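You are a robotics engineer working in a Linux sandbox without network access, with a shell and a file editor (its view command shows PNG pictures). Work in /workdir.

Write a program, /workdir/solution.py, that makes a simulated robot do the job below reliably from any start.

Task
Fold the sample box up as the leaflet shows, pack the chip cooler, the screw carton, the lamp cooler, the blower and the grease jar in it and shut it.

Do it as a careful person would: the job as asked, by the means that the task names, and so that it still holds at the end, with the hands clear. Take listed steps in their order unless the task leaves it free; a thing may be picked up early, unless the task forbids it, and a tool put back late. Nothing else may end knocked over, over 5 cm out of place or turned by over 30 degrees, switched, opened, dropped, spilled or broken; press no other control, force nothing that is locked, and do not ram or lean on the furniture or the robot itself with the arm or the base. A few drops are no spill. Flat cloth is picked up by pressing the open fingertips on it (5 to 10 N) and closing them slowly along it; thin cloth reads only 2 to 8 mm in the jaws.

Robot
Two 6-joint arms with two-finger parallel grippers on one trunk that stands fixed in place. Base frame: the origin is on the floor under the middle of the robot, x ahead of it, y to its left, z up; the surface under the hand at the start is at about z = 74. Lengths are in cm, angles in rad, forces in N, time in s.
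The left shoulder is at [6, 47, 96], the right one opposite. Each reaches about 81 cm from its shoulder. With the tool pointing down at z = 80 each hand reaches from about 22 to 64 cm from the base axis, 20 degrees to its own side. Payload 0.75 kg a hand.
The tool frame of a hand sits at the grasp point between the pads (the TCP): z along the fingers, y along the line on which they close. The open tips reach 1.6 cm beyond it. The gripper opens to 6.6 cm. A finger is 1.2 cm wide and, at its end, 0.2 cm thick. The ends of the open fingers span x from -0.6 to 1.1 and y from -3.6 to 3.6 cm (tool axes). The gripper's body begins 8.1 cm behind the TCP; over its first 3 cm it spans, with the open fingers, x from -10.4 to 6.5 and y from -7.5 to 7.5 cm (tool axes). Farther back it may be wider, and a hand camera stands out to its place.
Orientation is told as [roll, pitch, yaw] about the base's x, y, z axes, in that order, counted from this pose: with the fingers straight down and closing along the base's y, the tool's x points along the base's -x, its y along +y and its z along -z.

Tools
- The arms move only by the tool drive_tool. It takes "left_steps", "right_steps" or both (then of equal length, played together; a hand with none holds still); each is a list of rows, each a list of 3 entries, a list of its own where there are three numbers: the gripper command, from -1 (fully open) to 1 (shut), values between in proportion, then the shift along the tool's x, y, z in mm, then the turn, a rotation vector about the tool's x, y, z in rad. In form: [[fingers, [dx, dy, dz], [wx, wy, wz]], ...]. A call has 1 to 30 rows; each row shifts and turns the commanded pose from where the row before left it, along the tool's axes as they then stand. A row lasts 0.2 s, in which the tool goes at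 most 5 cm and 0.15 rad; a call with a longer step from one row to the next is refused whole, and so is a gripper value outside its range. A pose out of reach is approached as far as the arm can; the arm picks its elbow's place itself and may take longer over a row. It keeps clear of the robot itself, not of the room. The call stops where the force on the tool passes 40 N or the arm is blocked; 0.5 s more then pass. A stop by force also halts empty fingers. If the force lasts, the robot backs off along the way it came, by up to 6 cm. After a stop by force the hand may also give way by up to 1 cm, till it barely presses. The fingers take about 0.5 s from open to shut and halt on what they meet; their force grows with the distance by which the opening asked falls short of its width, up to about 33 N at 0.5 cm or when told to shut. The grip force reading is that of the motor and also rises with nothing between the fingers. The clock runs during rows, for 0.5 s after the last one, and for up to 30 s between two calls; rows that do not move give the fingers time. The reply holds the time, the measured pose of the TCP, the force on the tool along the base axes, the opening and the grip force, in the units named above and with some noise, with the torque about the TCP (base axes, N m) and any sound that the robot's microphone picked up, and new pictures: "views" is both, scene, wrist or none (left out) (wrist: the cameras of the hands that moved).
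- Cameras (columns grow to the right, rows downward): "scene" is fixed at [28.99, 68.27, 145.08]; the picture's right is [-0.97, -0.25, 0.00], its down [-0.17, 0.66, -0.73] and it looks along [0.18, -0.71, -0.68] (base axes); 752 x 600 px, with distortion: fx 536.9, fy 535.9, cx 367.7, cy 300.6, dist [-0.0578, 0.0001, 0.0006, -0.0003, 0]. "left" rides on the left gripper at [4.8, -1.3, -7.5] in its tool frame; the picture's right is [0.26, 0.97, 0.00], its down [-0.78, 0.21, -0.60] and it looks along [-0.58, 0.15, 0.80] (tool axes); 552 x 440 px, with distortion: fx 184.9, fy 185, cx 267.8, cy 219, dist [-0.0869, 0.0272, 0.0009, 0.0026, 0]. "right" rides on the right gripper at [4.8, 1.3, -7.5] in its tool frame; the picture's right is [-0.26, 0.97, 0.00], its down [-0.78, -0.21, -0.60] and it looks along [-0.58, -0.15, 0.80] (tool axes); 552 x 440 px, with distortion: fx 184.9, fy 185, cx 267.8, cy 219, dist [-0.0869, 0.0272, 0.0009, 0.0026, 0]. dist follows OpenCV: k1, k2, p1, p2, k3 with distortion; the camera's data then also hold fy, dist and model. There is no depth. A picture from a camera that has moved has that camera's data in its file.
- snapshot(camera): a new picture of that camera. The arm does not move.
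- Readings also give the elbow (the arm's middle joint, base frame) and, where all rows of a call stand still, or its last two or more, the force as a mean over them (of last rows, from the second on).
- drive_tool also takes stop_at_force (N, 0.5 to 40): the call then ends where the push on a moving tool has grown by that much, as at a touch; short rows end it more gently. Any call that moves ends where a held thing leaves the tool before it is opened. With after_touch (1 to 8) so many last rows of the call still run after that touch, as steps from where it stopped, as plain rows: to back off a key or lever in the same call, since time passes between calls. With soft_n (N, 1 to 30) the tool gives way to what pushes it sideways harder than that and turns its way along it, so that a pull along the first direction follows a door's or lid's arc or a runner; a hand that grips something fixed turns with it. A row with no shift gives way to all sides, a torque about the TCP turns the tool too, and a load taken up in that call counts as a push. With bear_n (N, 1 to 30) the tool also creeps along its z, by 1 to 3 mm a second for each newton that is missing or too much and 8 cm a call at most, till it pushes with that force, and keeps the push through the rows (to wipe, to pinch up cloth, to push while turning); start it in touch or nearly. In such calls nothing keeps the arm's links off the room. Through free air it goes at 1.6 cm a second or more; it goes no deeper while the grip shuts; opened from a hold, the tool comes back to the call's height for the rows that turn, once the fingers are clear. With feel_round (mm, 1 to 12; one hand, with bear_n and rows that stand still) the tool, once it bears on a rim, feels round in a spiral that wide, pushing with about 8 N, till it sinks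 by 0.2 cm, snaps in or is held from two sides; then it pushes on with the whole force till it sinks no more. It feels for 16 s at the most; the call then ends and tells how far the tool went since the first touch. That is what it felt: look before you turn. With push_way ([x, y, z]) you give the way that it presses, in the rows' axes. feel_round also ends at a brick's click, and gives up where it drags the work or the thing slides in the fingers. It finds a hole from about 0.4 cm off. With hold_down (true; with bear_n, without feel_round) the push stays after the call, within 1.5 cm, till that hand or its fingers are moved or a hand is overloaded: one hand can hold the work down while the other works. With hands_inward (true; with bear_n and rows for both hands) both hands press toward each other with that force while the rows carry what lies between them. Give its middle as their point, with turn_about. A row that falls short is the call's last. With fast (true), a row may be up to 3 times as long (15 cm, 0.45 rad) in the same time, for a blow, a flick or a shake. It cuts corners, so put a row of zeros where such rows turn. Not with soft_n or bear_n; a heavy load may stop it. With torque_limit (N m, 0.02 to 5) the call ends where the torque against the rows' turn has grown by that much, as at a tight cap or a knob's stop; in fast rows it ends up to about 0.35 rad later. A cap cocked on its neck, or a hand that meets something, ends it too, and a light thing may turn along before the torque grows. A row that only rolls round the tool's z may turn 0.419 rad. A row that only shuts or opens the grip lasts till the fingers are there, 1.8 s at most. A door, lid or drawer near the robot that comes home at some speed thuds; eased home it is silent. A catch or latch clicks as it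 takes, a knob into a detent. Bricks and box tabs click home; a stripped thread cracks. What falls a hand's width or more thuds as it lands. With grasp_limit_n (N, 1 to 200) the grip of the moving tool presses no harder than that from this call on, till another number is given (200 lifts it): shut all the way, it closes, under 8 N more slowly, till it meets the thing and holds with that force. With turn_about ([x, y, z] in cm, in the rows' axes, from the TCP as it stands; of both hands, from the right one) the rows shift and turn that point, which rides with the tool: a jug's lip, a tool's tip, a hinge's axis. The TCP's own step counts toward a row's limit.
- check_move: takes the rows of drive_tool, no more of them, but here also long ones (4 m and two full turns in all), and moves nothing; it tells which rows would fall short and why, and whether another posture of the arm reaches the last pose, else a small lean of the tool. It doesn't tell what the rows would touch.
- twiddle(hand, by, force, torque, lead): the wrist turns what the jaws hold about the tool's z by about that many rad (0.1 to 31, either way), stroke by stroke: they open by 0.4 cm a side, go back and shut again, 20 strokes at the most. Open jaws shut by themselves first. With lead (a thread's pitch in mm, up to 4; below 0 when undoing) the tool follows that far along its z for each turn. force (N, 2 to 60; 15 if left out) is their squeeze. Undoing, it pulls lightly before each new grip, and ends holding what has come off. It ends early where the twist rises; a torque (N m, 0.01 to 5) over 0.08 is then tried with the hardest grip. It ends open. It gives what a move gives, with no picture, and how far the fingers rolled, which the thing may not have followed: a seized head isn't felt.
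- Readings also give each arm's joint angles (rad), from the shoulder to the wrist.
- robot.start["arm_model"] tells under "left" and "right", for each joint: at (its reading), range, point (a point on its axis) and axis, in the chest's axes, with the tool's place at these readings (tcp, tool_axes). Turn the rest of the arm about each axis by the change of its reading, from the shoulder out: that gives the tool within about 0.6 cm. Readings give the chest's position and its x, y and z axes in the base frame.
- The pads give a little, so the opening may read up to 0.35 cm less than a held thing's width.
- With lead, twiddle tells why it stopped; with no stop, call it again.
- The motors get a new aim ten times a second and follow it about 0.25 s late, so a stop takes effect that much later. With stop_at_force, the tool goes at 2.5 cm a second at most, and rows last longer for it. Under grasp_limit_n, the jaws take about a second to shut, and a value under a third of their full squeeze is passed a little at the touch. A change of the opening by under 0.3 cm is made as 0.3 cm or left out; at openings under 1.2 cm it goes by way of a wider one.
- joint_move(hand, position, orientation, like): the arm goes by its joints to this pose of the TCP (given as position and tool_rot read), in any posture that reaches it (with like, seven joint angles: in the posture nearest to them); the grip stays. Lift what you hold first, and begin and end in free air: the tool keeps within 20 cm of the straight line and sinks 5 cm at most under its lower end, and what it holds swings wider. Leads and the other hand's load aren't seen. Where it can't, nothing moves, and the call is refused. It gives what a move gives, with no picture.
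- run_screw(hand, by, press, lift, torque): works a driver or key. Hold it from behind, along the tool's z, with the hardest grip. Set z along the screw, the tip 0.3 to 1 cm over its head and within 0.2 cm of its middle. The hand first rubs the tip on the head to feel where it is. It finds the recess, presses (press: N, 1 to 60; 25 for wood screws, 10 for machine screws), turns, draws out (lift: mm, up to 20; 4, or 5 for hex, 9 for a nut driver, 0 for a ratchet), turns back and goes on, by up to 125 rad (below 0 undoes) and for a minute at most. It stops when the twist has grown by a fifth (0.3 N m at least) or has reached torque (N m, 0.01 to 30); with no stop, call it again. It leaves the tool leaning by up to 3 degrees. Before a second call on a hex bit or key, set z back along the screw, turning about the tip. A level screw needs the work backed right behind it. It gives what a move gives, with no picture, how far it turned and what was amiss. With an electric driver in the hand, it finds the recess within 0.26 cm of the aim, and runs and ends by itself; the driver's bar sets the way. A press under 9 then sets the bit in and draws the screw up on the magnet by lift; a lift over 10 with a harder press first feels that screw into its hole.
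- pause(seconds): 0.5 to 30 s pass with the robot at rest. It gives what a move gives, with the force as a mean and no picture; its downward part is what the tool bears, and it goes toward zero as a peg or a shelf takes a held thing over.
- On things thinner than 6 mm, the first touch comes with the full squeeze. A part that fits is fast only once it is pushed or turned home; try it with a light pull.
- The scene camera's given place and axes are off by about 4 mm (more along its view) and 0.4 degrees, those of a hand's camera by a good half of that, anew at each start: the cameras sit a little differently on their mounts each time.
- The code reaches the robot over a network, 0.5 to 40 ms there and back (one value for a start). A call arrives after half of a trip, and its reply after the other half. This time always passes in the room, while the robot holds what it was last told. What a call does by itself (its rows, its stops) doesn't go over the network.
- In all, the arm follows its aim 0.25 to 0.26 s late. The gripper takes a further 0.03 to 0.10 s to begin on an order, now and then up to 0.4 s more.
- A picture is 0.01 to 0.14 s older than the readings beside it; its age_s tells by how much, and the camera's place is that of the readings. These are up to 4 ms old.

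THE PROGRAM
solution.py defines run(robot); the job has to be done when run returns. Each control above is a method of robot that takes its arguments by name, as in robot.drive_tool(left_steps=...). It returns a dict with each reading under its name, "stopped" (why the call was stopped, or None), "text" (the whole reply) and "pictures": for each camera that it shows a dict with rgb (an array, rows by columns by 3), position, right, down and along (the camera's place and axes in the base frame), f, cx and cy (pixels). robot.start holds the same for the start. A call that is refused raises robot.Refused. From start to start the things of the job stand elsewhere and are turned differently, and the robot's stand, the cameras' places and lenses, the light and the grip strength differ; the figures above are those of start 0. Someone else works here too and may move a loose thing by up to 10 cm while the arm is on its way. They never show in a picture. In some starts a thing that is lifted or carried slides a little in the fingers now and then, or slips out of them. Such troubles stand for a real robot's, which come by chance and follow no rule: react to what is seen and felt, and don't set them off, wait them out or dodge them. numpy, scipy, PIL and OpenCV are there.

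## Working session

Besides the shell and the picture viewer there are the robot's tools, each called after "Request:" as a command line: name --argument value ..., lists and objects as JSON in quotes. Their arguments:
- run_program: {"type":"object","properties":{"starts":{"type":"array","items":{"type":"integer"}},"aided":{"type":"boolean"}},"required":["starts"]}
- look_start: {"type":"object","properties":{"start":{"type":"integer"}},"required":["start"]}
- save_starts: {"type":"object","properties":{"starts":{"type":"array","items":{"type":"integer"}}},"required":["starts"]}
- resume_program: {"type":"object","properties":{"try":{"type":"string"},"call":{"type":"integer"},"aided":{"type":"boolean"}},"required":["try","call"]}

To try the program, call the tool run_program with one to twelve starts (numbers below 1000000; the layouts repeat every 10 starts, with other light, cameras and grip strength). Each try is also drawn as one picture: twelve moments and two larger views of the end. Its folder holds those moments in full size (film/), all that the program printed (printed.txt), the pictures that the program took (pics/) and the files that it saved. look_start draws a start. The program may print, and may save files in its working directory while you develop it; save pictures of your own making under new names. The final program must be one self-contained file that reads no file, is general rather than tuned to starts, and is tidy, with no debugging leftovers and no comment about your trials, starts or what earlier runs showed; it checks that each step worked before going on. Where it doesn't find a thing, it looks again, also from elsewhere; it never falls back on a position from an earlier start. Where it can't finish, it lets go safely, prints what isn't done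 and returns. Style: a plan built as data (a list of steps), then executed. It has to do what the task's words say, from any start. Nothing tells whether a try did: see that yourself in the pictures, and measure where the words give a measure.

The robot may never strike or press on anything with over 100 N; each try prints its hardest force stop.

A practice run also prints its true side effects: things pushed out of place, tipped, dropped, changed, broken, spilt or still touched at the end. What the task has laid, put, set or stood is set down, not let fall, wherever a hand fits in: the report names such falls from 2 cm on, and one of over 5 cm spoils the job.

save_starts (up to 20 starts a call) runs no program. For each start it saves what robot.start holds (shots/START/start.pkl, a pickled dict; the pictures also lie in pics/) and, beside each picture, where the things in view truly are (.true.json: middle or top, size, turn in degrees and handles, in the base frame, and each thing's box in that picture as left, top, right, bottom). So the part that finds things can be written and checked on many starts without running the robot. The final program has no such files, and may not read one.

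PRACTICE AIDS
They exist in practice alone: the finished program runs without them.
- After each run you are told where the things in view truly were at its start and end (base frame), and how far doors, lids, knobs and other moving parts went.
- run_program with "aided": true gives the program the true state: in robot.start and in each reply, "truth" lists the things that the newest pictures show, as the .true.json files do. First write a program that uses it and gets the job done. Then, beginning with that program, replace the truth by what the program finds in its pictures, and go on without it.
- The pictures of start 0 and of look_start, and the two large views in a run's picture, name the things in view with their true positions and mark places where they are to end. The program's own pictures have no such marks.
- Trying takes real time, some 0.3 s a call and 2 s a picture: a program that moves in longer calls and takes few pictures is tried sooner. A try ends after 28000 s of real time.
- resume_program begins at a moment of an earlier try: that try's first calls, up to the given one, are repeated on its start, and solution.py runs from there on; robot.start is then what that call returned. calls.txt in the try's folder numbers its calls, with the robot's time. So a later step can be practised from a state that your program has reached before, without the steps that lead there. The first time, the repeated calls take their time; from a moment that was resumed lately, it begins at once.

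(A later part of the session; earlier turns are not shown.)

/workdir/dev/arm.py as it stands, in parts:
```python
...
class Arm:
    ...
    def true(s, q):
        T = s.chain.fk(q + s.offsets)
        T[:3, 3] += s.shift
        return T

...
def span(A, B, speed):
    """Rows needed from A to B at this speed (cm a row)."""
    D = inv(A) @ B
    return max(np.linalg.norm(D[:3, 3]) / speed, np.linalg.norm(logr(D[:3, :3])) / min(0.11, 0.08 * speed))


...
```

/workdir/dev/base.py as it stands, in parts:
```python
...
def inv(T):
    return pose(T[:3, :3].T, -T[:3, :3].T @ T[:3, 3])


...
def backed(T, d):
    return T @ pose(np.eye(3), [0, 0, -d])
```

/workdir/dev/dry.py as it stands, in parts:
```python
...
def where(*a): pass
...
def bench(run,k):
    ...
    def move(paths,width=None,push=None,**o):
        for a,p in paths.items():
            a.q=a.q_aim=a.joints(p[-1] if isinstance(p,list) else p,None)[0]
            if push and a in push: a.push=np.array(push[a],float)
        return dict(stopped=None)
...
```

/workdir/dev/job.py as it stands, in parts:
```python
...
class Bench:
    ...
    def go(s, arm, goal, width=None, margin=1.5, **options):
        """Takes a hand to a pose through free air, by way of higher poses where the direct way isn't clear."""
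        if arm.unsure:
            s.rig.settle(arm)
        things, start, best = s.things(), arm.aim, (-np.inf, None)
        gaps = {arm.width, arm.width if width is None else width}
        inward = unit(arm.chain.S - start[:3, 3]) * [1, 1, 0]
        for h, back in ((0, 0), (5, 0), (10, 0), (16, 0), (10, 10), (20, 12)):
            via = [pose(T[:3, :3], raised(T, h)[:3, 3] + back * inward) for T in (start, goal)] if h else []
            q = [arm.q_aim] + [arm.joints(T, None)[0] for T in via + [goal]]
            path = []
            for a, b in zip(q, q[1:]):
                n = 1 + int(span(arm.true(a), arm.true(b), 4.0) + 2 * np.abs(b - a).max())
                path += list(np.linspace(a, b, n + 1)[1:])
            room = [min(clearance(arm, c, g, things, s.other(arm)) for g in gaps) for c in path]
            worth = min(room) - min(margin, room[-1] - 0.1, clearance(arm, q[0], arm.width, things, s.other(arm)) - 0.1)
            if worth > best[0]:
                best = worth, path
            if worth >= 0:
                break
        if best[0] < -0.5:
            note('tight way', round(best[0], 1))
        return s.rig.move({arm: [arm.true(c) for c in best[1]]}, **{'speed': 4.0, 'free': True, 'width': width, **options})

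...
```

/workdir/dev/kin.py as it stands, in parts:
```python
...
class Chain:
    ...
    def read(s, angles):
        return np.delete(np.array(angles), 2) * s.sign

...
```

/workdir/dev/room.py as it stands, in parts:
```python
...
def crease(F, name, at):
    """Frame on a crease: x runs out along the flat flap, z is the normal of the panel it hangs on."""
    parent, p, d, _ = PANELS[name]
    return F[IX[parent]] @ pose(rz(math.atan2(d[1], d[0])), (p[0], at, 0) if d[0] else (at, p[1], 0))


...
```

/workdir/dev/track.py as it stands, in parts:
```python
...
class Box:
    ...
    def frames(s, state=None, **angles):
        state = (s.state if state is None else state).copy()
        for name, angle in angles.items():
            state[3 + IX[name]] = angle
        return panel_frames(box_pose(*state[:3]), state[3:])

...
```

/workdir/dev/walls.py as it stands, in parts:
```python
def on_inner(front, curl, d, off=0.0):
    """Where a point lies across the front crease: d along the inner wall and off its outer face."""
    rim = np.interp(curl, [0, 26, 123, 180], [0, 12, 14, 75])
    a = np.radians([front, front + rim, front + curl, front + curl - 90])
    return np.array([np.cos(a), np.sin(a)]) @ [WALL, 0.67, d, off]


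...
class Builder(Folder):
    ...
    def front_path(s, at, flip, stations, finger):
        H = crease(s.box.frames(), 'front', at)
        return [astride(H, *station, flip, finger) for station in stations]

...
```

```bash
cd /workdir/dev; cat walls.py plan.py dbg.py mk.py dry.py off.py n
```

```text
def on_inner(front, curl, d, off=0.0):
    """Where a point lies across the front crease: d along the inner wall and off its outer face."""
    rim = np.interp(curl, [0, 26, 123, 180], [0, 12, 14, 75])
    a = np.radians([front, front + rim, front + curl, front + curl - 90])
    return np.array([np.cos(a), np.sin(a)]) @ [WALL, 0.67, d, off]


def pinch_inner(front, curl):
    return *on_inner(front, curl, 2.9), front + curl - 90, 0


def squeeze_inner(front, curl, lean):
    """The station at which one fingertip bears on the inner wall and the other on the front wall."""
    u, w = on_inner(front, curl, 3.4, CARD / 2)
    a = rad(front)
    return u, w, lean, min(5.5, (CARD / 2 - u * math.sin(a) + w * math.cos(a)) / math.sin(a - rad(lean)))


class Builder(Folder):
    """The folds for which one hand holds the box down while the other works."""

    def slants(s, arm, at, tilts):
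        """Ways of pointing a hand at a place, from about the side of its shoulder."""
        azimuth = math.degrees(math.atan2(*(at - arm.chain.S)[1::-1]))
        return [frame(lean(azimuth + turn, tilt), lean(azimuth + turn + roll, 90))
                for tilt in tilts for turn in (-50, -25, 0, 25, 50) for roll in (0, 45, 90, 135, 180, 225, 270, 315)]

    def hold(s, arm, y, work):
        """Presses the box's floor on the table with shut fingertips, clear of the other hand's poses."""
        other, things = s.other(arm), s.things(['base'])
        swept = np.vstack([np.vstack([xf(T, hand_points(other.side)), arm_line(other, other.joints(T, None)[0])]) for T in work])

        def cost(T):
            return strain(arm, T, things) + short_of(body_gap(T, arm.side, swept), 6, 1.5) + short_of(finger_gap(T, 0, things), 1.5, 0.7) + \
                short_of(cdist(arm_line(arm, arm.joints(T, None)[0]), swept).min(), 10, 2) + 3 * (1 + T[2, 2])
        spots = xf(s.box.pose, [[x, y, FLOOR] for x in (-2, 1)])
        T = min((tip_pose(R, p) for p in spots for R in s.slants(arm, p, (10, 22, 34))), key=cost)
        note('hold', arm.hand, round(cost(T), 1), 'tilt', round(math.degrees(math.acos(-T[2, 2]))))
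        T = inv(s.box.pose) @ T
        s.go(arm, raised(s.box.pose @ T, 8), width=0, rest=1)
        s.look(arm)
        T = s.box.pose @ T
        T = raised(T, 0.5 * abs(T[2, 0]) + 0.2 * abs(T[2, 1]))
        s.rig.move({arm: raised(T, 1.0)}, free=True)
        s.rig.move({arm: T}, speed=0.4)
        s.rig.move({arm: [T] * 3}, push={arm: [0, 0, -20]})
        where(s, arm, 'held')

    def unhold(s, arm):
        s.rig.move({arm: [arm.aim] * 2}, push={arm: [0, 0, 0]})
        s.rig.move({arm: raised(arm.aim, 8)})

    def ear_sweep(s, name, R, first, last):
        """Tool poses that take a fingertip round with an ear's outer face."""
        spot = np.sign(np.mean(OUTLINES[IX[name]], 0)) * [HX + 2.8, 12.7]
        return [tip_pose(R, xf(s.box.frames(**{name: a})[IX[name]], [*spot, -0.8])) for a in np.linspace(first, last, 2 + int(abs(last - first) / 20))]

    def fold_ears(s, end, rest):
        """Turns in the two ears at one end of the box."""
        arm, names, ways = s.right if end == 'front' else s.left, ['far_' + end, 'near_' + end], {}
        inward = s.box.pose[:3, 1] * (1 if end == 'front' else -1)
        for name in names:
            things, spots = s.things([name]), [T[:3, 3] for T in s.ear_sweep(name, np.eye(3), -15, 130)[::2]]

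            def cost(R):
                poses = [tip_pose(R, p + TIP) for p in spots]
                return sum(strain(arm, T, things) + short_of(finger_gap(T, 0, things), 1.0, 0.5) for T in poses) + \
                    strain(arm, backed(poses[0], 7)) + 6 * abs(R[:, 2] @ s.box.pose[:3, 0]) + 2 * short_of(R[:, 2] @ inward, 0.55, 0.3)
            ways[name] = min(s.slants(arm, spots[1], (25, 35, 45)), key=cost)
            note('ear', name, round(cost(ways[name]), 1), np.round(s.box.pose[:3, :3].T @ ways[name], 1).T.tolist())
        s.hold(s.other(arm), 5.0 if end == 'front' else -5.0, [T for n in names for T in s.ear_sweep(n, ways[n], -15, 130)[::2]])
        for name in names:
            bend = bend_for(rest) - 5
            for attempt in range(4):
                path = s.ear_sweep(name, ways[name], s.box[name] - 18, bend)
                s.go(arm, backed(path[0], 6), width=0)
                s.rig.move({arm: path}, speed=1.2)
                where(s, arm, name)
                back = s.ear_sweep(name, ways[name], bend, rest - 20)
                s.rig.move({arm: back + [raised(back[-1], 7)]}, speed=2.5, rest=1)
                s.box.expect(name, rest, 20)
                s.box.expect(PANELS[name][0], s.box[PANELS[name][0]], 4)
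                s.look(arm, slid=0.5)
                if s.box[name] > rest - 7:
                    break
                bend = min(bend + 8, 168)
            else:
                raise Failed(f'the {name} ear does not stay in')
        s.unhold(s.other(arm))

    def set_upright(s, name):
        """Pinches a side upright once more, so that it stays as steep as its crease allows."""
        _, T = s.take_side([name])
        s.leave_side(T)
        s.look(s.left)

    def front_path(s, at, flip, stations, finger):
        H = crease(s.box.frames(), 'front', at)
        return [astride(H, *station, flip, finger) for station in stations]

    def front_stance(s, spots, stations, finger):
        things = s.things(['front', 'rim', 'inner'])

        def cost(option):
            return 3 * effort(s.right, s.front_path(*option, stations, finger), things) + 0.02 * option[0] ** 2
        best = min([(at, flip) for at in spots for flip in FLIPS], key=cost)
        note('front', best, round(cost(best), 1))
        return best

    def scoop_front(s):
        """Tips the box by its near side so that a finger gets under the front flap, and pinches the flap."""
        arm = s.right
        scoop = [(13.5, 0.9, -45, 6), (9.3, 0.9, -45, 6), (*on_inner(20, 25, 2.9, CARD / 2), -45, 6)]
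        stance = s.front_stance((-5, -3), scoop + [pinch_inner(5, 60), pinch_inner(5, 110)], 1)
        for attempt in range(4):
            s.go(arm, raised(s.front_path(*stance, scoop[:1], 1)[0], 5), width=6)
            _, T = s.take_side(['near'])
            hinge = crease(s.box.frames(), 'far', 0)
            s.rig.move({s.left: hinge @ pose(ry(rad(13 + 2 * attempt)), [0, 0, 0]) @ inv(hinge) @ T}, speed=1.2)
            s.rig.move({arm: s.front_path(*stance, scoop[:2], 1)}, speed=1.2, rest=1, views='scene')
            where(s, arm, 'under')
            s.rig.move({arm: s.front_path(*stance, scoop[2:], 1), s.left: T}, speed=1.0)
            s.rig.move({arm: s.front_path(*stance, [pinch_inner(20, 25)] * 4, 1)}, width=np.linspace(4.5, 0, 4), grasp_limit_n=200, rest=1, views='scene')
            where(s, arm, 'pinched')
            s.leave_side(T)
            if arm.gap > 0.08:
                for name, angle in (('front', 20), ('rim', 12), ('inner', 12)):
                    s.box.expect(name, angle, 8)
                return stance
            s.rig.move({arm: backed(arm.aim, 6)}, width=6)
            s.look(arm, s.left)
        raise Failed('the front flap could not be lifted off the table')

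    def raise_front(s, place):
        """Creases the rim and the front wall by the pinched flap, and lets it back to where it stays."""
        arm, stance = s.right, s.scoop_front()
        path = [pinch_inner(*a) for a in ((20, 25), (8, 60), (5, 85), (5, 110), (15, 75), (40, 60), (65, 50), (32, 55))]
        s.box.state[:3] = place
        s.rig.move({arm: s.front_path(*stance, path[:5], 1)}, speed=1.5)
        where(s, arm, 'curled')
        s.hold(s.left, 4.0, s.front_path(*stance, path[4:7], 1))
        stance = xf(inv(s.box.pose) @ arm.aim, TIP)[0], stance[1]
        s.rig.move({arm: s.front_path(*stance, path[5:7], 1)}, speed=1.2)
        where(s, arm, 'upright')
        s.rig.move({arm: s.front_path(*stance, path[7:], 1)}, speed=1.6)
        s.rig.move({arm: arm.aim}, width=3, rest=1)
        s.rig.move({arm: backed(arm.aim, 5)}, rest=1)
        for name, angle in (('front', 30), ('rim', 5), ('inner', 40)):
            s.box.expect(name, angle, 10)
        s.look(arm, slid=0.5)

    def roll_front(s):
        """Rolls the inner wall over the ears as the front wall rises, and squeezes it till its tabs click home."""
        arm = s.right
        rise = [(*on_inner(f, c, d, off), -50, g) for f, c, d, off, g in ((s.box['front'], 45, 1.3, 1.2, 0), (s.box['front'], 45, 1.3, 0.2, 0), (50, 48, 1.2, 0.2, 0), (70, 50, 1.4, 0.2, 3), (84, 54, 2.4, 0.2, 4.4))]
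        rise += [squeeze_inner(*a) for a in ((88, 60, -52), (89, 78, -46), (90, 92, -38))]
        down = [squeeze_inner(*a) for a in ((90, 115, -26), (90, 135, -16), (90, 155, -8), (90, 178, -2))]
        stance = s.front_stance((-4, -2, 0), rise + down, -1)
        if not s.left.push.any():
            s.hold(s.left, 4.0, s.front_path(*stance, rise[::2], -1))
        s.go(arm, s.front_path(*stance, rise[:1], -1)[0], width=0, rest=1)
        s.rig.move({arm: s.front_path(*stance, rise[1:-2], -1)}, width=[g[3] for g in rise[1:-2]], speed=1.0, grasp_limit_n=200)
        s.rig.move({arm: s.front_path(*stance, rise[-2:], -1)}, width=[g[3] for g in rise[-2:]], speed=1.0, push={arm: [0, 0, -6]})
        where(s, arm, 'level')
        for name, angle in (('front', 90), ('rim', 9), ('inner', 80), ('near_front', 95), ('far_front', 95)):
            s.box.expect(name, angle, 4)
        poses = s.front_path(*stance, down, -1)
        s.unhold(s.left)
        _, grip = s.take_side(['far'])
        s.leave_side(grip)
        where(s, arm, 'far left')
        _, grip = s.take_side(['near'], lambda handle, T: crowding(s.left, T, arm, poses[-1:]))
        for k, (T, g) in enumerate(zip(poses, down)):
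            s.rig.move({arm: T}, width=[g[3]], speed=1.0, views='wrist' if k in (1, 3) else None, grasp_limit_n=200)
            where(s, arm, f'roll {g[3]:.1f}')
            if s.rig.last['stopped']:
                raise Failed('stop')
        s.rig.move({arm: T}, width=0, rest=2, push={arm: [0, 0, 0]})
        where(s, arm, 'shut')
        s.rig.move({arm: T}, width=2.5, rest=2)
        s.rig.move({arm: backed(T, 8)}, rest=1)
        s.leave_side(grip)
        for name in ('front', 'rim', 'inner'):
            s.box.expect(name, 90, 3)
        s.look(arm, s.left, slid=0.5)
class Job(Builder):
    pass


SIDES, ENDS, FRONT = (42, 20, 3), (40, 10, 0), (39, 4, -5)
PLAN = [
    ('survey',),
    ('fold_side', 'near', 28),
    ('fold_side', 'near', 82, SIDES),
    ('fold_side', 'far', 82, SIDES),
    ('move_box', ENDS),
    ('fold_ears', 'front', 88),
    ('fold_ears', 'back', 88),
    ('set_upright', 'far'),
    ('raise_front', FRONT),
    ('roll_front',),
]
import pickle,base64,zlib
TN={'near':'left side','far':'right side','near_front':'left front ear','far_front':'right front ear','near_back':'left back ear','far_back':'right back ear','front':'front wall','rim':'wall top','inner':'inner wall','back':'back wall','lid':'lid','near_wing':'left lid wing','far_wing':'right lid wing','tuck':'lid flap'}
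TQ=np.zeros(15); TB=[0,0,0]; SHOTS=[]; BENCH=[]
def tq(r):
    for t in r.get('truth',[]):
        if t['name']=='sample box': TB[:]=[*t['centre'][:2],t['yaw']]
        for k,v in TN.items():
            if t['name']=='sample box '+v: TQ[IX[k]]=t['now']
    return TQ
SH=dict(zip(NAMES,'B n f nF fF nB fB F R I K L nW fW T'.split()))
def angles(q): return ' '.join(f"{SH[n]}{v:.0f}" for n,v in zip(NAMES,q) if abs(v)>1)
LINES=[]
def note(*a):
    line=f"{BENCH[0].rig.last['time_s']:.0f} "+' '.join(map(str,a)); LINES.append(line)

def seen(s,sights,count,share,tries):
    q=tq(s.rig.robot.lasttruth); b=s.box.state
    note(f"look#{len(SHOTS)} {count} {share:.2f}{'' if tries==1 else ' x%d'%tries} {np.round(b[:3],1)} {angles(b[3:])} | d{np.round(b[:3]-TB,1)} {angles(q)}")
    SHOTS.append(dict(state=b.copy(),doubt=s.box.doubt.copy(),truth=(list(TB),q.copy()),views=[dict(png=cv2.imencode('.png',v.view.rgb)[1],T=v.view.T,K=v.view.K,d=v.view.d) for v in sights]))
def tell(s,a,H,flip,tag):
    T=inv(H)@a.now; i,o=[xf(T,[.38,k*flip*a.gap/2,1.6])[::2] for k in(-1,1)]; r=s.rig.last
    note(f"{tag} {np.round(i,1)} {np.round(o,1)} gap{a.gap} g{r[a.hand+'_grip_force']} F{np.round(a.force)}",angles(tq(r)),np.round(TB,1),'STOP' if r['stopped'] else '')
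def torques(s,a,tag):
    r=s.rig.last; J=a.chain.jacobian(a.q); tau=J[:3].T@a.force/100+J[3:].T@np.array(r[a.hand+'_torque']); qc=a.chain.ik(a.cmd,a.q)[0]
    note(tag,'tau',np.round(tau,2),'K*dq',np.round((a.q-qc)*a.STIFF,2),'g',np.round(a.weight(a.q)[1:5],1),'way',a.way,'lever',np.round(J[2,1:3]),'err',np.round((a.q-a.q_aim)*1e3))
def where(s,a,tag):
    r=s.rig.last; B=inv(s.box.pose)
    note(f"{tag} {a.hand[0]} tip{np.round(xf(B@a.now,TIP),1)} err{np.round(xf(B@a.now,TIP)-xf(B@a.aim,TIP),1)} gap{a.gap} g{r[a.hand+'_grip_force']} F{np.round(a.force)}",angles(tq(r)),np.round(TB,1),'STOP' if r['stopped'] else '',s.rig.sounds or ''); s.rig.sounds=[]
class Spy:
    def __init__(s,robot): s.robot=robot; s.start=robot.start; s.Refused=robot.Refused; s.lasttruth={}
    def __getattr__(s,k):
        f=getattr(s.robot,k)
        def call(**kw):
            r=f(**kw)
            if 'truth' in r: s.lasttruth=r; tq(r)
            if r.get('stopped'): note('STOP',r['stopped'][:90])
            return r
        return call
def dump(o):
    if isinstance(o,(Arm,Rig,Bench,Box,Chain)): return {'@':type(o).__name__,**{k:dump(v) for k,v in o.__dict__.items() if k not in('robot','last','left','right','arms')}}
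    return o
def checkpoint(s,k):
    pickle.dump(dict(step=k,time=s.rig.last['time_s'],bench=dump(s),arms={h:dump(a) for h,a in s.rig.arms.items()},TQ=TQ,TB=TB),open(f'ck{k}.pkl','wb'))
def load(d):
    if isinstance(d,dict) and '@' in d:
        o=object.__new__(Job if d['@']=='Job' else globals()[d['@']]); o.__dict__.update({k:load(v) for k,v in d.items() if k!='@'}); return o
    return d
def restore(robot,blob):
    c=pickle.loads(zlib.decompress(base64.b64decode(blob))); s=load(c['bench']); g=s.rig
    g.robot,g.last,g.arms=robot,robot.start,{h:load(a) for h,a in c['arms'].items()}
    s.left,s.right=g.left,g.right=g.arms['left'],g.arms['right']; TQ[:]=c['TQ']; TB[:]=c['TB']
    for a in g.arms.values(): a.update(robot.start); a.finger=0; a.unsure=bool(np.abs(a.push).sum()==0 and (a.width>6 or a.now[2,3]>84))
    return s,c['step']
def run(robot):
    np.set_printoptions(suppress=True,linewidth=200)
    robot=Spy(robot)
    s,k0=restore(robot,BLOB) if BLOB else (Job(robot),0)
    BENCH[:]=[s]; SHOTS.clear(); LINES.clear()
    try:
        for k,(name,*args) in list(enumerate(PLAN))[k0:UNTIL]:
            note('==',k,name,*args); getattr(s,name)(*args); checkpoint(s,k+1)
    except Failed as e: print('FAILED',e)
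    finally:
        pickle.dump(SHOTS,open('shots.pkl','wb')); open('notes.txt','w').write('\n'.join(LINES)+'\n')
        if VERBOSE: print('\n'.join(LINES[-3:]))
#!/usr/bin/env python3
"""mk.py [until] [run step] [-v]: builds the dev solution, optionally resuming from a checkpoint"""
import sys,pickle,base64,zlib,glob,os
os.chdir(os.path.dirname(os.path.abspath(__file__)))
a=[x for x in sys.argv[1:] if x!='-v']; blob=None
if len(a)>1:
    d=glob.glob(f'../runs/{a[1]}*')[0]; raw=open(f'{d}/ck{a[2]}.pkl','rb').read(); t=pickle.loads(raw)['time']; blob=base64.b64encode(zlib.compress(raw)).decode()
    c=[l.split() for l in open(d+'/calls.txt') if l[0].isdigit()]
    print('resume',os.path.basename(d),[' '.join(l) for l in c if abs(float(l[1])-t)<.06],t)
parts=[f for f in open('parts.txt').read().split()]
src='\n\n'.join(open(p+'.py').read() for p in parts+['dbg'])
open('../solution.py','w').write(src+f"\nUNTIL={a[0] if a else 99}\nVERBOSE={'-v' in sys.argv}\nBLOB={blob!r}\n")
compile(open('../solution.py').read(),'s','exec')
import os
HERE=os.path.dirname(os.path.abspath(__file__))
exec(open(HERE+"/off.py").read())
exec(open(HERE+"/dbg.py").read())
OUT=[]
def note(*a): OUT.append(' '.join(map(str,a)))
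def where(*a): pass
tell=where
def bench(run,k):
    raw=open(rundir(run)+f'/ck{k}.pkl','rb').read()
    s,_=restore(Fake(1),base64.b64encode(zlib.compress(raw)))
    def move(paths,width=None,push=None,**o):
        for a,p in paths.items():
            a.q=a.q_aim=a.joints(p[-1] if isinstance(p,list) else p,None)[0]
            if push and a in push: a.push=np.array(push[a],float)
        return dict(stopped=None)
    s.rig.move=move; s.rig.settle=lambda a:None; s.look=lambda *a,**k:1; s.go=lambda a,T,**k:move({a:T})
    for a in (s.left,s.right): a.gap=0.2
    return s
import os
HERE=os.path.dirname(os.path.abspath(__file__))
for f in open(HERE+'/parts.txt').read().split(): exec(compile(open(HERE+'/'+f+'.py').read(),f+'.py','exec'))
import pickle,time,json,sys,glob
from PIL import Image
np.set_printoptions(linewidth=200,suppress=True,precision=2)
def note(*a): print(*a)
def draw(sight,F,k=2):
    v=sight.view; im=cv2.resize(v.rgb,None,fx=k,fy=k,interpolation=cv2.INTER_CUBIC)
    def dots(uv,c):
        for p in uv:
            if np.all(np.abs(p)<3000): cv2.circle(im,(int((p[0]+.5)*k),int((p[1]+.5)*k)),1,c,-1)
    for i,P in enumerate(OUTLINES):
        Q=np.array([[*(a+(b-a)*t),0] for a,b in sides_of(P)[:len(P)] for t in np.linspace(0,1,14)]); uv,ok=v.sees(xf(F[i],Q)); dots(uv[ok],(255,0,255))
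    m=np.abs(sight.misses(F))<2; n=len(sight.edge)
    e=v.proj(sight.eye+sight.edge*20); dots(e[m[:n]],(0,0,255)); dots(e[~m[:n]],(255,0,0))
    b=v.proj(sight.eye+sight.brown*20); dots(b[m[n:]],(0,255,255)); dots(b[~m[n:]],(255,255,0))
    return im
def sheet(ims,out='/tmp/m.png',cols=2,w=700):
    h=int(w*.8); rows=(len(ims)+cols-1)//cols; M=np.zeros((rows*h,cols*w,3),np.uint8)
    for j,im in enumerate(ims): M[j//cols*h:j//cols*h+h,j%cols*w:j%cols*w+w]=cv2.resize(im,(w,h),interpolation=cv2.INTER_AREA)
    Image.fromarray(M).save(out)
def rundir(r): return glob.glob(f'{HERE}/../runs/{r}*')[0]
def shots(r): return pickle.load(open(rundir(r)+'/shots.pkl','rb'))
def toview(d):
    T,K=d['T'],d['K']
    return View(dict(rgb=cv2.imdecode(d['png'],1),right=T[:3,0],down=T[:3,1],along=T[:3,2],position=T[:3,3],f=K[0,0],fy=K[1,1],cx=K[0,2],cy=K[1,2],dist=d['d']))
class Fake:
    def __init__(s,k=0): s.start=pickle.load(open(f'{HERE}/../shots/{k}/start.pkl','rb'))
#!/bin/bash
# prints notes of the latest (or given) run
d=$(ls -d /workdir/runs/${1:-}* | tail -1); echo $d; cut -c1-${W:-190} $d/notes.txt | sed 's/np.float64//g; s/  */ /g; s/\[ /[/g; s/ \]/]/g; s/stopped in row/row/; s/: the force on the tool passed its limit at 40 N.*//'
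```

```bash
cd /workdir/dev; cat see.py track.py; ./n 056; ./n 055 | tail -22
```

```text
class View(Cam):
    """A picture with the maps that tell card from table, and the arm's joints when it was taken."""

    def __init__(s, p, arm=None):
        super().__init__(p)
        f = cv2.GaussianBlur(s.rgb.astype(np.float32), (0, 0), 0.7)
        s.white, s.light = f.min(2), f.max(2)
        s.green = np.clip(((f[..., 1] - f[..., 0]) / (f[..., 1] + 10) - 0.12) / 0.12, 0, 1) * np.clip((f[..., 1] - 25) / 15, 0, 1)
        s.card = np.clip((s.white - 70) / 50, 0, 1) * (1 - s.green) - s.green
        s.arm, s.given = arm, s.T.copy()
        if arm:
            s.q, s.gap, s.seat = arm.q.copy(), arm.gap, inv(arm.read) @ s.given

    def sees(s, P):
        Pc = xf(inv(s.T), P)
        uv = s.pix(Pc)
        inside = np.all((uv > 4) & (uv < np.array(s.white.shape[::-1]) - 5), -1)
        return uv, inside & (Pc[..., 2] > 1.5) & (np.hypot(Pc[..., 0], Pc[..., 1]) < 2.2 * Pc[..., 2])

    def normals(s, P, along, out):
        """Pixels of edge points, and the edge's outward normal in the picture."""
        uv = s.proj(P)
        t = s.proj(P + 0.02 * along) - uv
        n = np.c_[t[:, 1], -t[:, 0]] / (np.linalg.norm(t, axis=1)[:, None] + 1e-9)
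        return uv, n * np.sign(np.sum(n * (s.proj(P + 0.02 * out) - uv), 1))[:, None]


def sample(img, uv):
    return map_coordinates(img, [uv[..., 1], uv[..., 0]], order=1, mode='nearest')


def find_steps(img, uv, n, reach, gate=None):
    """Strongest fall of brightness along each normal: its pixel and its height."""
    t = np.arange(-reach - 1, reach + 1.1, 0.5)
    S = uv[:, None] + t[None, :, None] * n[:, None]
    v = sample(img, S)
    fall = v[:, :-4] - v[:, 4:]
    worth = fall if gate is None else fall * sample(gate, S[:, 2:-2] + 2.5 * n[:, None])
    k, i = np.clip(worth.argmax(1), 1, fall.shape[1] - 2), np.arange(len(uv))
    a, b, c = fall[i, k - 1], fall[i, k], fall[i, k + 1]
    off = t[2:-2][k] + 0.5 * np.clip((c - a) / (2 * (2 * b - a - c) + 1e-6), -1, 1)
    return uv + off[:, None] * n, worth[i, k]


CUT = EDGES[EDGES[:, 5] < 0]
FLAT = np.c_[CUT[:, 1:3], np.full(len(CUT), CARD / 2)]
FLAT_OUT = np.c_[CUT[:, 3:5], np.zeros(len(CUT))]
FLAT_ALONG = np.cross([0, 0, 1.0], FLAT_OUT)


def blank_score(view, B, band):
    """How well a flat blank at B has card inside its outline and table outside."""
    total = 0
    for sign in (1, -1):
        uv, ok = view.sees(xf(B, FLAT - sign * band * FLAT_OUT))
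        uv = np.rint(uv[ok]).astype(int)
        total += sign * view.card[uv[:, 1], uv[:, 0]].sum()
    return total


def find_blank(view):
    """The flat blank's place, searched for over the whole table."""
    best = []
    for yaw in range(-60, 61, 5):
        best += [(blank_score(view, box_pose(x, y, yaw), 1.5), x, y, yaw) for x in range(30, 62, 2) for y in range(-20, 26, 2)]
    p = np.array(max(best)[1:], float)
    steps = np.array(list(np.ndindex(5, 5, 5))) - 2.0
    for size in (0.6, 0.25):
        p = max(p + steps * size * [1, 1, 2.5], key=lambda c: blank_score(view, box_pose(*c), 1.5 * size))
    return p


def sight_blank(view, B, turn):
    """The camera's pose against the flat blank and the weight of that measurement, or None."""
    start, pivot = view.T.copy(), pose(np.eye(3), -view.seat[:3, :3].T @ view.seat[:3, 3] if view.arm else [0, 0, 0])
    steps = np.array(list(np.ndindex(7, 7, 7))) / 3 - 1
    for size in (turn, turn / 3):
        T = view.T
        trials = [T @ pivot @ pose(rotv(w * size), [0, 0, 0]) @ inv(pivot) for w in steps]
        view.T = max(trials, key=lambda C: blank_score(view, T @ inv(C) @ B, 0.3 + 8 * size))
    P, along, out = xf(B, FLAT), FLAT_ALONG @ B[:3, :3].T, FLAT_OUT @ B[:3, :3].T
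    for reach in (12, 8, 5, 3, 2):
        uv, n = view.normals(P, along, out)
        hit, height = find_steps(view.white, uv, n, reach, view.green)
        ok, T = (height > 30) & view.sees(P)[1], view.T
        if ok.sum() < 45:
            return None

        def residuals(x):
            miss = np.sum((view.pix(xf(inv(T @ nudge(x)), P[ok])) - hit[ok]) * n[ok], 1)
            return np.r_[miss, unnudge(inv(start) @ T @ nudge(x)) * [10, 10, 10, 0.5, 0.5, 0.5]]
        fit = least_squares(residuals, np.zeros(6), loss='cauchy', f_scale=max(0.5, reach / 5))
        view.T = T @ nudge(fit.x)
    if np.median(np.abs(fit.fun)) > 0.4:
        return None
    spread = np.linalg.inv(fit.jac.T @ fit.jac) + np.diag([0.001] * 3 + [0.03] * 3) ** 2
    return inv(B) @ view.T, np.linalg.cholesky(np.linalg.inv(spread)).T


def finger_outline(gap):
    """Points on the fingertips' outline as a hand's camera sees it, and the way it runs (tool frame)."""
    P, along = [], []
    for side in (1, -1):
        a, b = np.array([-0.154, side * gap / 2, 1.6]), np.array([0.906, side * gap / 2, 1.6])
        for p, q in [(a + [-0.3, 0, -1.6], a), (a, b), (b, b + [0.2, side * 1.1, -1.6])]:
            P += [p + (q - p) * t for t in np.linspace(0.2, 0.8, 5)]
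            along += [side * (q - p)] * 5
    return np.array(P), np.array(along)


def sight_fingers(views):
    """Where the open fingertips' outline lies in a hand's pictures: points, pixels and normals."""
    view, P, along = views[0], *finger_outline(OPEN)
    light = np.percentile([v.light for v in views], 75, axis=0)
    shift = np.zeros(3)
    for reach in (8, 5, 3, 2):
        def pixels(x, Q=P):
            return view.pix(xf(inv(view.seat), Q) - x)
        uv = pixels(shift)
        t = pixels(shift, P + 0.01 * along) - uv
        n = np.c_[-t[:, 1], t[:, 0]] / np.linalg.norm(t, axis=1)[:, None]
        hit, height = find_steps(light, uv, n, reach)
        ok = height > 20
        shift = least_squares(lambda x: np.r_[np.sum((pixels(x) - hit) * n, 1)[ok], x], shift, loss='soft_l1', f_scale=0.5).x
    return P[ok], hit[ok], n[ok]


def calibrate(arms, sights, fingers, place):
    """Fits the blank's place and each arm's joint offsets, shift and camera mount to all sightings."""
    prior = np.array([0.015, 0.015, 0.015, 0.05, 0.05, 0.08, 0.4, 0.4, 0.15, 0.005, 0.005, 0.005, 0.25, 0.25, 0.35])

    def apply(x):
        for a, p in zip(arms, x[3:].reshape(-1, 15) * prior):
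            a.offsets, a.shift, a.mount = p[:6], p[6:9], nudge(p[9:])
        return box_pose(*(place + x[:3]))

    def residuals(x):
        B, out = apply(x), [x[3:]]
        for view, C, weight in sights:
            if view.arm:
                out.append(weight @ unnudge(inv(B @ C) @ view.arm.true(view.q) @ view.seat @ view.arm.mount))
            else:
                out.append(unnudge(inv(view.given) @ B @ C) / [0.007, 0.007, 0.007, 0.4, 0.4, 0.7])
        for view, (P, hit, n) in fingers:
            out.append(np.sum((view.pix(xf(inv(view.seat @ view.arm.mount), P)) - hit) * n, 1) / 0.8)
        return np.concatenate(out)
    x = least_squares(residuals, np.zeros(3 + 15 * len(arms)), diff_step=None, x_scale=1.0).x
    x = least_squares(residuals, x, loss='soft_l1', f_scale=2.0).x
    apply(x)
    return place + x[:3]
def sides_of(P):
    return [(P[k % len(P)], P[(k + 1) % len(P)]) for k in range(6)]


FACES = np.array([[[[*a, z], [*b, z]] for a, b in sides_of(P)] for P in OUTLINES for z in (-CARD / 2, CARD / 2)])
OWNER = np.repeat(np.arange(len(NAMES)), 2)


def cut_edges():
    """The blank's cut edges, which are brown: panel, both ends and the outward normal."""
    out = []
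    for i, P in enumerate(OUTLINES):
        for a, b in sides_of(P)[:len(P)]:
            n = unit([b[1] - a[1], a[0] - b[0]])
            if not any(within(Q, ((a + b) / 2 + 0.03 * n)[None])[0] for Q in OUTLINES):
                out.append([i, *a, 0, *b, 0, *n, 0])
    out = np.array(out)
    return out[:, 0].astype(int), out[:, 1:].reshape(-1, 3, 3)


CUT_OWNER, CUT_LINES = cut_edges()


def units(V):
    return V / (np.linalg.norm(V, axis=-1, keepdims=True) + 1e-12)


def cover(F, eye, rays):
    """How deep (rad) each ray lies within the box's silhouette; below zero it misses the box."""
    M = F[OWNER]
    V = np.einsum('fij,fekj->kefi', M[:, :3, :3], FACES) + M[:, :3, 3] - eye
    N = units(np.cross(V[0], V[1])) * np.sign(np.sum(M[:, :3, 2] * V[0, 0], 1))[:, None]
    return (N.astype(np.float32).reshape(-1, 3) @ rays.T).reshape(6, len(M), -1).min(0).max(0)


def off_cut(F, eye, rays):
    """How far (rad) each ray passes from the nearest cut edge that faces the camera."""
    M = F[CUT_OWNER]
    A, B, out = np.einsum('fij,fkj->kfi', M[:, :3, :3], CUT_LINES)
    A, B = A + M[:, :3, 3] - eye, B + M[:, :3, 3] - eye
    facing = np.sum(out * units(A + B), 1) < 0.1
    A, B = units(A[facing]), units(B[facing])
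    N = units(np.cross(A, B))
    beyond = np.minimum(0, np.minimum(np.cross(N, A) @ rays.T, np.cross(B, N) @ rays.T))
    return np.hypot(N @ rays.T, beyond).min(0, initial=1.0)


class Sight:
    """What a picture tells of the box: rays to card and table, to their boundary and to brown edges."""

    def __init__(s, view):
        s.view, s.eye, s.pixel = view, view.T[:3, 3], 1 / view.K[0, 0]
        f = cv2.GaussianBlur(view.rgb.astype(np.float32), (0, 0), 1.0)
        rows, cols = np.mgrid[4:f.shape[0] - 4:7, 4:f.shape[1] - 4:7].reshape(2, -1)
        label, (rays, near) = view.card[rows, cols], s.cast(np.c_[cols, rows])
        keep = near & (np.abs(label) > 0.5)
        s.grid, s.label = rays[keep], label[keep]
        tint = f[..., 1] - f[..., 0]
        uv, n = s.ridges(np.hypot(*np.gradient(tint)), tint, 4.0)
        inside = uv - 4 * n
        good = (sample(view.green, uv + 3 * n) > 0.8) & (sample(view.card, inside) > 0.3) & (sample(view.light, uv - 2 * n) > 70)
        uv, n = [v[good][::1 + good.sum() // 600] for v in (uv, n)]
        (s.edge, near), beyond = s.cast(uv), s.cast(uv + 2 * n)[0]
        s.edge, s.beyond = s.edge[near], beyond[near]
        s.band = np.linalg.norm(s.edge - s.beyond, axis=1)
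        warm = (f[..., 0] - f[..., 2]) / (f[..., 0] + 20)
        thin = cv2.morphologyEx(np.maximum(warm, -0.03), cv2.MORPH_TOPHAT, np.ones((13, 13), np.uint8))
        crest = (thin > 0.08) & (view.light > 50) & (view.white < 220) & (thin >= 0.9 * cv2.dilate(thin, np.ones((3, 3), np.uint8)))
        uv = np.argwhere(crest)[:, ::-1]
        s.brown = s.cast(uv[::1 + len(uv) // 400])[0]

    def cast(s, uv):
        """Unit rays through pixels, and whether they meet the table where the work goes on."""
        d = units(s.view.rays(uv)) if len(uv) else np.zeros((0, 3))
        P = s.eye + d * ((TABLE - s.eye[2]) / np.minimum(d[:, 2], -1e-3))[:, None]
        return d.astype(np.float32), (P[:, 0] > 15) & (P[:, 0] < np.where(np.abs(P[:, 1]) < 24, 65, 72)) & (np.abs(P[:, 1]) < 61)

    @staticmethod
    def ridges(slope, tint, least):
        """Pixels where the tint changes fastest, and the way in which it grows."""
        at = np.argwhere(slope > least)
        uv = at[:, ::-1].astype(float)
        n = units(np.stack(np.gradient(tint)[::-1], -1)[at[:, 0], at[:, 1]])
        a, b, c = [sample(slope, uv + k * n) for k in (-1, 0, 1)]
        top = (b >= a) & (b > c)
        return (uv + n * ((c - a) / (2 * (2 * b - a - c) + 1e-6))[:, None])[top], n[top]

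    def score(s, F, blur):
        near = np.exp(-(off_cut(F, s.eye, s.brown) / blur) ** 2).sum()
        return s.label[cover(F, s.eye, s.grid) > 0].sum() + 0.15 * near

    def misses(s, F):
        return np.r_[cover(F, s.eye, s.beyond) + s.band, off_cut(F, s.eye, s.brown)] / s.pixel


class Box:
    """The box's place (x, y, yaw) and its crease angles, as last seen or expected."""

    def __init__(s, place):
        s.state = np.r_[place, np.zeros(len(NAMES))]
        s.doubt = np.zeros(len(s.state))

    def __getitem__(s, name):
        return s.state[3 + IX[name]]

    def expect(s, name, angle, doubt):
        s.state[3 + IX[name]], s.doubt[3 + IX[name]] = angle, doubt

    @property
    def pose(s):
        return box_pose(*s.state[:3])

    def frames(s, state=None, **angles):
        state = (s.state if state is None else state).copy()
        for name, angle in angles.items():
            state[3 + IX[name]] = angle
        return panel_frames(box_pose(*state[:3]), state[3:])

    def fit(s, sights, slid=1.5):
        """Fits the state to the sights; returns how many boundary points agree with it, and their share."""
        s.doubt[:3] = slid, slid, 3 * slid
        free, start = np.flatnonzero(s.doubt > 0), s.state.copy()
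        doubt = s.doubt[free]

        def state(x):
            full = start.copy()
            full[free] += x * doubt
            return full

        def worth(x, blur):
            F = s.frames(state(x))
            return sum(v.score(F, blur) for v in sights) - 1.5 * x @ x
        x = np.zeros(len(free))
        for size, blur in ((0.7, 0.06), (0.5, 0.05), (0.25, 0.03), (0.1, 0.02)):
            for k in np.flatnonzero(np.r_[[True] * 3, doubt[3:] > 4]):
                x = max((x + size * j * np.eye(len(x))[k] for j in range(-3, 4)), key=lambda c: worth(c, blur))
        for scale in (4.0, 1.5, 0.8):
            def residuals(c):
                F = s.frames(state(c))
                m = np.concatenate([v.misses(F) for v in sights]) / scale
                return np.r_[0.5 * m / np.sqrt(1 + m * m / 4), c]
            x = least_squares(residuals, x, jac=lambda c: slopes(residuals, c, 0.004), max_nfev=8).x
        J = slopes(residuals, x, 0.02)
        s.state, s.spread = state(x), np.zeros(len(start))
        s.spread[free] = np.sqrt(np.diag(np.linalg.inv(J.T @ J))) * doubt
        s.doubt[free] = np.clip(3 * s.spread[free], 2, doubt)
        F = s.frames()
        m = np.abs(np.concatenate([v.misses(F)[:len(v.edge)] for v in sights]))
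        return np.sum(m < 2), np.sum(m < 2) / max(1, np.sum(m < 20))


def slopes(f, x, step):
    y = f(x)
    return np.array([(f(x + step * e) - y) / step for e in np.eye(len(x))]).T
/workdir/runs/056_start1
928 == 9 roll_front
928 front (-2, -1) 0.2
938 level r tip[-2.2 -7.6 3.4] err[-0.2 -0.6 -0.9] gap4.69 g0.0 F[-8. -10. 4.] n77 f81 nF82 fF82 nB82 fB85 F20 R2 I38 [39.8 4.2 -5.] 
940 take ('far', 4.5, -1, -24) 1.6
942 look#0 559 0.80 [39.5 4.1 -5.] n77 f82 nF95 fF87 nB83 fB86 F91 R9 I80 | d[-0.3 -0.1 0.] n77 f81 nF82 fF82 nB82 fB85 F20 R2 I38
946 took l tip[10.2 4.4 2.2] err[0. -0.1 0.1] gap0.21 g26.4 F[-4. 4. 4.] n77 f89 nF82 fF82 nB82 fB85 F20 R2 I38 [39.8 4.1 -5.] 
949 far left r tip[-2.1 -7.4 3.5] err[-0.1 -0.4 -0.9] gap4.69 g0.2 F[-3. -4. 4.] n77 f82 nF82 fF82 nB82 fB85 F20 R2 I38 [39.8 4.1 -5.] 
949 take ('near', 4.5, 1, 12) 0.7
951 look#1 617 0.96 [39.5 4.1 -5.] n77 f83 nF95 fF87 nB83 fB86 F92 R9 I80 | d[-0.3 -0. 0.] n77 f82 nF82 fF82 nB82 fB85 F20 R2 I38
955 took l tip[-10.1 4.2 2.] err[0. -0.3 -0.] gap0.21 g25.8 F[-4. 4. 3.] n89 f82 nF82 fF82 nB82 fB85 F20 R2 I38 [39.8 4. -5.] 
957 roll 3.8 r tip[-2.2 -7.7 2.8] err[-0.3 -0.7 -0.8] gap3.76 g0.1 F[-10. -12. 3.] n89 f82 nF82 fF82 nB82 fB85 F20 R2 I38 [39.8 4. -5.] 
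958 roll 3.1 r tip[-2. -7.9 2.3] err[-0.1 -0.7 -0.7] gap3.08 g0.0 F[-10. -14. 3.] n89 f82 nF82 fF82 nB82 fB85 F20 R2 I38 [39.8 4. -5.] 
959 roll 2.2 r tip[-2. -8.2 1.7] err[-0.1 -0.5 -0.7] gap2.24 g0.0 F[-12. -14. 3.] n89 f82 nF82 fF82 nB82 fB85 F20 R2 I38 [39.8 4. -5.] 
960 roll 1.0 r tip[-2. -8.7 1.3] err[-0.1 -0.5 -0.6] gap1.06 g0.0 F[-11. -16. 4.] n89 f82 nF82 fF82 nB82 fB85 F20 R2 I38 [39.8 4. -5.] 
961 shut r tip[-1.9 -8.4 1.6] err[0. -0.2 -0.3] gap0.0 g20.9 F[-10. -16. 1.] n89 f82 nF82 fF82 nB82 fB85 F20 R2 I38 [39.8 4. -5.] 
967 look#2 671 0.82 [39.5 4. -4.9] n78 f82 nF82 fF81 nB83 fB86 F90 R90 I90 | d[-0.3 -0. 0.1] n78 f82 nF82 fF82 nB82 fB85 F20 R2 I38
915 curled r tip[-5. -14.2 4.6] err[0. -0. 0.] gap0.21 g26.1 F[10. 14. -5.] n77 f82 nF82 fF81 nB82 fB85 F11 R8 I68 K2 [39.8 4.1 -5.] 
915 hold left 2.0 tilt 34
918 look#16 549 0.89 [39.7 4. -4.4] n68 f82 nF84 fF79 nB82 fB85 F8 R7 I8 | d[-0.1 -0.1 0.6] n77 f82 nF82 fF81 nB82 fB85 F11 R8 I68 K2
922 held l tip[1. 4.3 0.4] err[0. 0.3 0.] gap0.0 g20.3 F[2. -11. 20.] n77 f82 nF82 fF81 nB82 fB85 F19 R8 I61 [39.8 4.1 -5.] 
924 upright r tip[-5.8 -10.1 7.6] err[-0. -0.3 -0.3] gap0.19 g25.9 F[-15. -29. -0.] n77 f81 nF82 fF81 nB82 fB85 F63 R6 I47 [39.8 4.1 -5.] 
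928 look#17 484 0.85 [39.5 4.1 -5.] n78 f84 nF81 fF79 nB82 fB85 F28 R3 I42 | d[-0.3 0. 0.] n77 f81 nF82 fF81 nB82 fB85 F28 R3 I42
928 == 9 roll_front
928 front (-2, -1) 0.3
935 roll 4.2 r tip[-1.6 -16.8 2.8] err[0.4 0. 0.7] gap4.05 g0.0 F[-14. -13. 21.] n77 f81 nF82 fF82 nB82 fB85 F28 R3 I42 [39.8 4.2 -5.] 
936 roll 4.2 r tip[-1.7 -15.7 2.7] err[0.3 -0.2 0.3] gap4.14 g0.0 F[-8. -9. 10.] n77 f81 nF82 fF82 nB82 fB85 F29 R3 I44 [39.8 4.2 -5.] 
937 roll 4.2 r tip[-1.8 -13.9 4.1] err[0.2 -0.2 0.] gap4.16 g0.1 F[-2. -5. -7.] n77 f81 nF82 fF82 nB82 fB85 F48 R4 I47 [39.8 4.2 -5.] 
938 roll 4.2 r tip[-1.8 -11.6 5.3] err[0.2 -0.3 0.1] gap4.16 g0.1 F[-1. -6. -8.] n77 f80 nF82 fF84 nB82 fB85 F65 R5 I52 [39.8 4.2 -5.] 
940 roll 4.2 r tip[-1.9 -9. 5.9] err[0.1 -0.2 0.] gap4.18 g0.0 F[-8. -11. 6.] n77 f80 nF87 fF87 nB82 fB85 F80 R6 I53 [39.8 4.2 -5.] 
940 roll 4.8 r tip[-1.9 -7.7 6.] err[0.1 -0.2 0.1] gap4.79 g0.4 F[-8. -10. 7.] n77 f80 nF88 fF88 nB82 fB85 F85 R6 I56 [39.8 4.2 -5.] 
941 roll 4.9 r tip[-1.9 -7.7 4.8] err[0.1 -0.5 -0.2] gap4.83 g1.3 F[-6. -9. 8.] n77 f80 nF87 fF87 nB82 fB85 F81 R10 I79 [39.8 4.2 -5.] 
943 roll 4.5 r tip[-1.9 -7.2 4.7] err[0.1 -0. 0.3] gap4.64 g2.7 F[-5. -7. 10.] n77 f80 nF96 fF89 nB82 fB85 F87 R9 I80 [39.8 4.2 -5.] 
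944 roll 3.8 r tip[-1.9 -6.8 4.7] err[0.1 0.4 1.] gap4.03 g6.6 F[-4. -5. 12.] n77 f79 nF104 fF100 nB82 fB85 F92 R8 I84 [39.8 4.2 -5.] 
946 roll 3.0 r tip[-1.8 -6.9 4.9] err[0.2 0.5 1.9] gap3.51 g12.7 F[-14. -17. 21.] n77 f80 nF104 fF101 nB82 fB85 F92 R8 I87 [39.8 4.3 -5.] 
947 roll 2.2 r tip[-1.8 -6.9 5.1] err[0.2 0.8 2.7] gap3.34 g20.9 F[-16. -22. 26.] n77 f80 nF103 fF100 nB82 fB85 F92 R7 I90 [39.8 4.3 -5.] 
948 roll 1.0 r tip[-1.8 -7. 5.1] err[0.2 1.3 3.2] gap3.21 g25.3 F[-15. -17. 26.] n77 f81 nF102 fF99 nB82 fB85 F92 R4 I96 [39.8 4.3 -5.] 
954 shut r tip[-1.8 -7.4 5.1] err[0.2 0.9 3.2] gap2.28 g25.9 F[-13. -17. 32.] n77 f83 nF99 fF96 nB82 fB85 F91 R3 I106 [39.8 4.3 -5.] 
959 look#18 584 0.73 x10 [39.5 4.2 -5.] n78 f82 nF82 fF82 nB81 fB86 F81 R90 I90 | d[-0.3 -0.1 -0.] n78 f82 nF82 fF82 nB82 fB85 F52 R4 I64
```

View /workdir/start0/pics/000_scene.png

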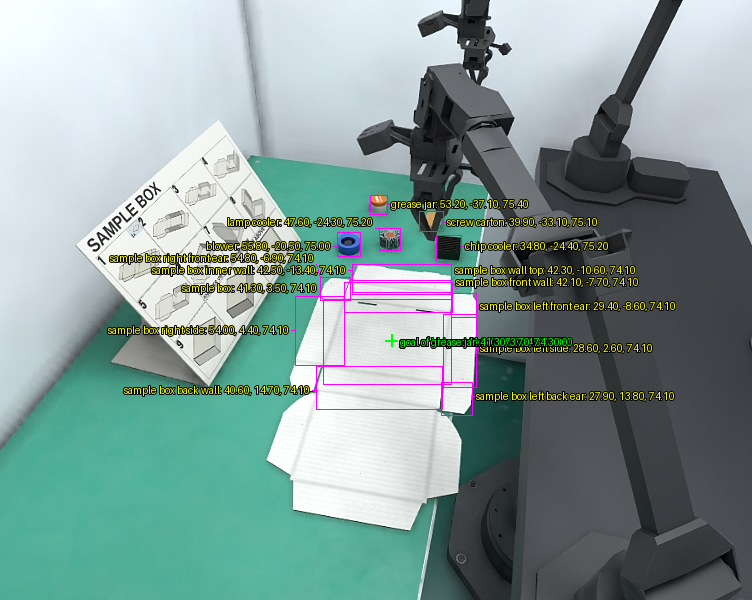

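```bash
cd /workdir/dev; python - <<'E'
s=open('walls.py').read()
s=s.replace("""        s.go(arm, s.front_path(*stance, rise[:1], -1)[0], width=0, rest=1)
        s.rig.move({arm: s.front_path(*stance, rise[1:-2], -1)}, width=[g[3] for g in rise[1:-2]], speed=1.0, grasp_limit_n=200)
""","""        s.go(arm, backed(s.front_path(*stance, rise[:1], -1)[0], 5), width=0, rest=1)
        where(s, arm, 'outside')
        s.rig.move({arm: s.front_path(*stance, rise[:-2], -1)}, width=[g[3] for g in rise[:-2]], speed=1.0, grasp_limit_n=200)
        where(s, arm, 'risen')
""")
open('walls.py','w').write(s)
s=open('job.py').read()
s=s.replace("n = 1 + int(span(arm.true(a), arm.true(b), 4.0) + 2 * np.abs(b - a).max())","n = 1 + int(span(arm.true(a), arm.true(b), 3.0) + 2 * np.abs(b - a).max())")
open('job.py','w').write(s)
E
cat > an17.py <<'E'
from dry import *
s=bench('055',9)
print(s.box.state)
H=crease(s.box.frames(),'front',-2)
print((inv(H)@s.right.aim).round(2))
for f,c,d,off in ((28,45,1.3,1.2),(28,45,1.3,.2),(50,48,1.2,.2),(70,50,1.4,.2),(84,54,2.4,.2)): print(on_inner(f,c,d,off), on_inner(f,c,0,0), on_inner(f,c,4.98,0))
E
python an17.py; ./mk.py 10 055 9
```

```text
[39.54  4.12 -4.95  0.   77.59 84.35 81.37 79.13 81.7  84.57 28.44  2.8  41.62  0.    0.    0.    0.    0.  ]
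[[ 0.01 -1.   -0.05  5.45]
 [-1.   -0.01 -0.   -3.16]
 [ 0.    0.05 -1.   12.68]
 [ 0.    0.    0.    1.  ]]
[6.56 3.73] [5.03 2.84] [6.49 7.6 ]
[5.6  4.02] [5.03 2.84] [6.49 7.6 ]
[3.63 5.73] [3.6  4.52] [2.91 9.45]
[1.31 6.79] [1.84 5.48] [-0.65  9.79]
[-1.19  7.51] [0.46 5.76] [-3.24  9.09]
resume 055_start1 ['607 927.7 s drive_tool', '608 927.7 s snapshot'] 927.7
```

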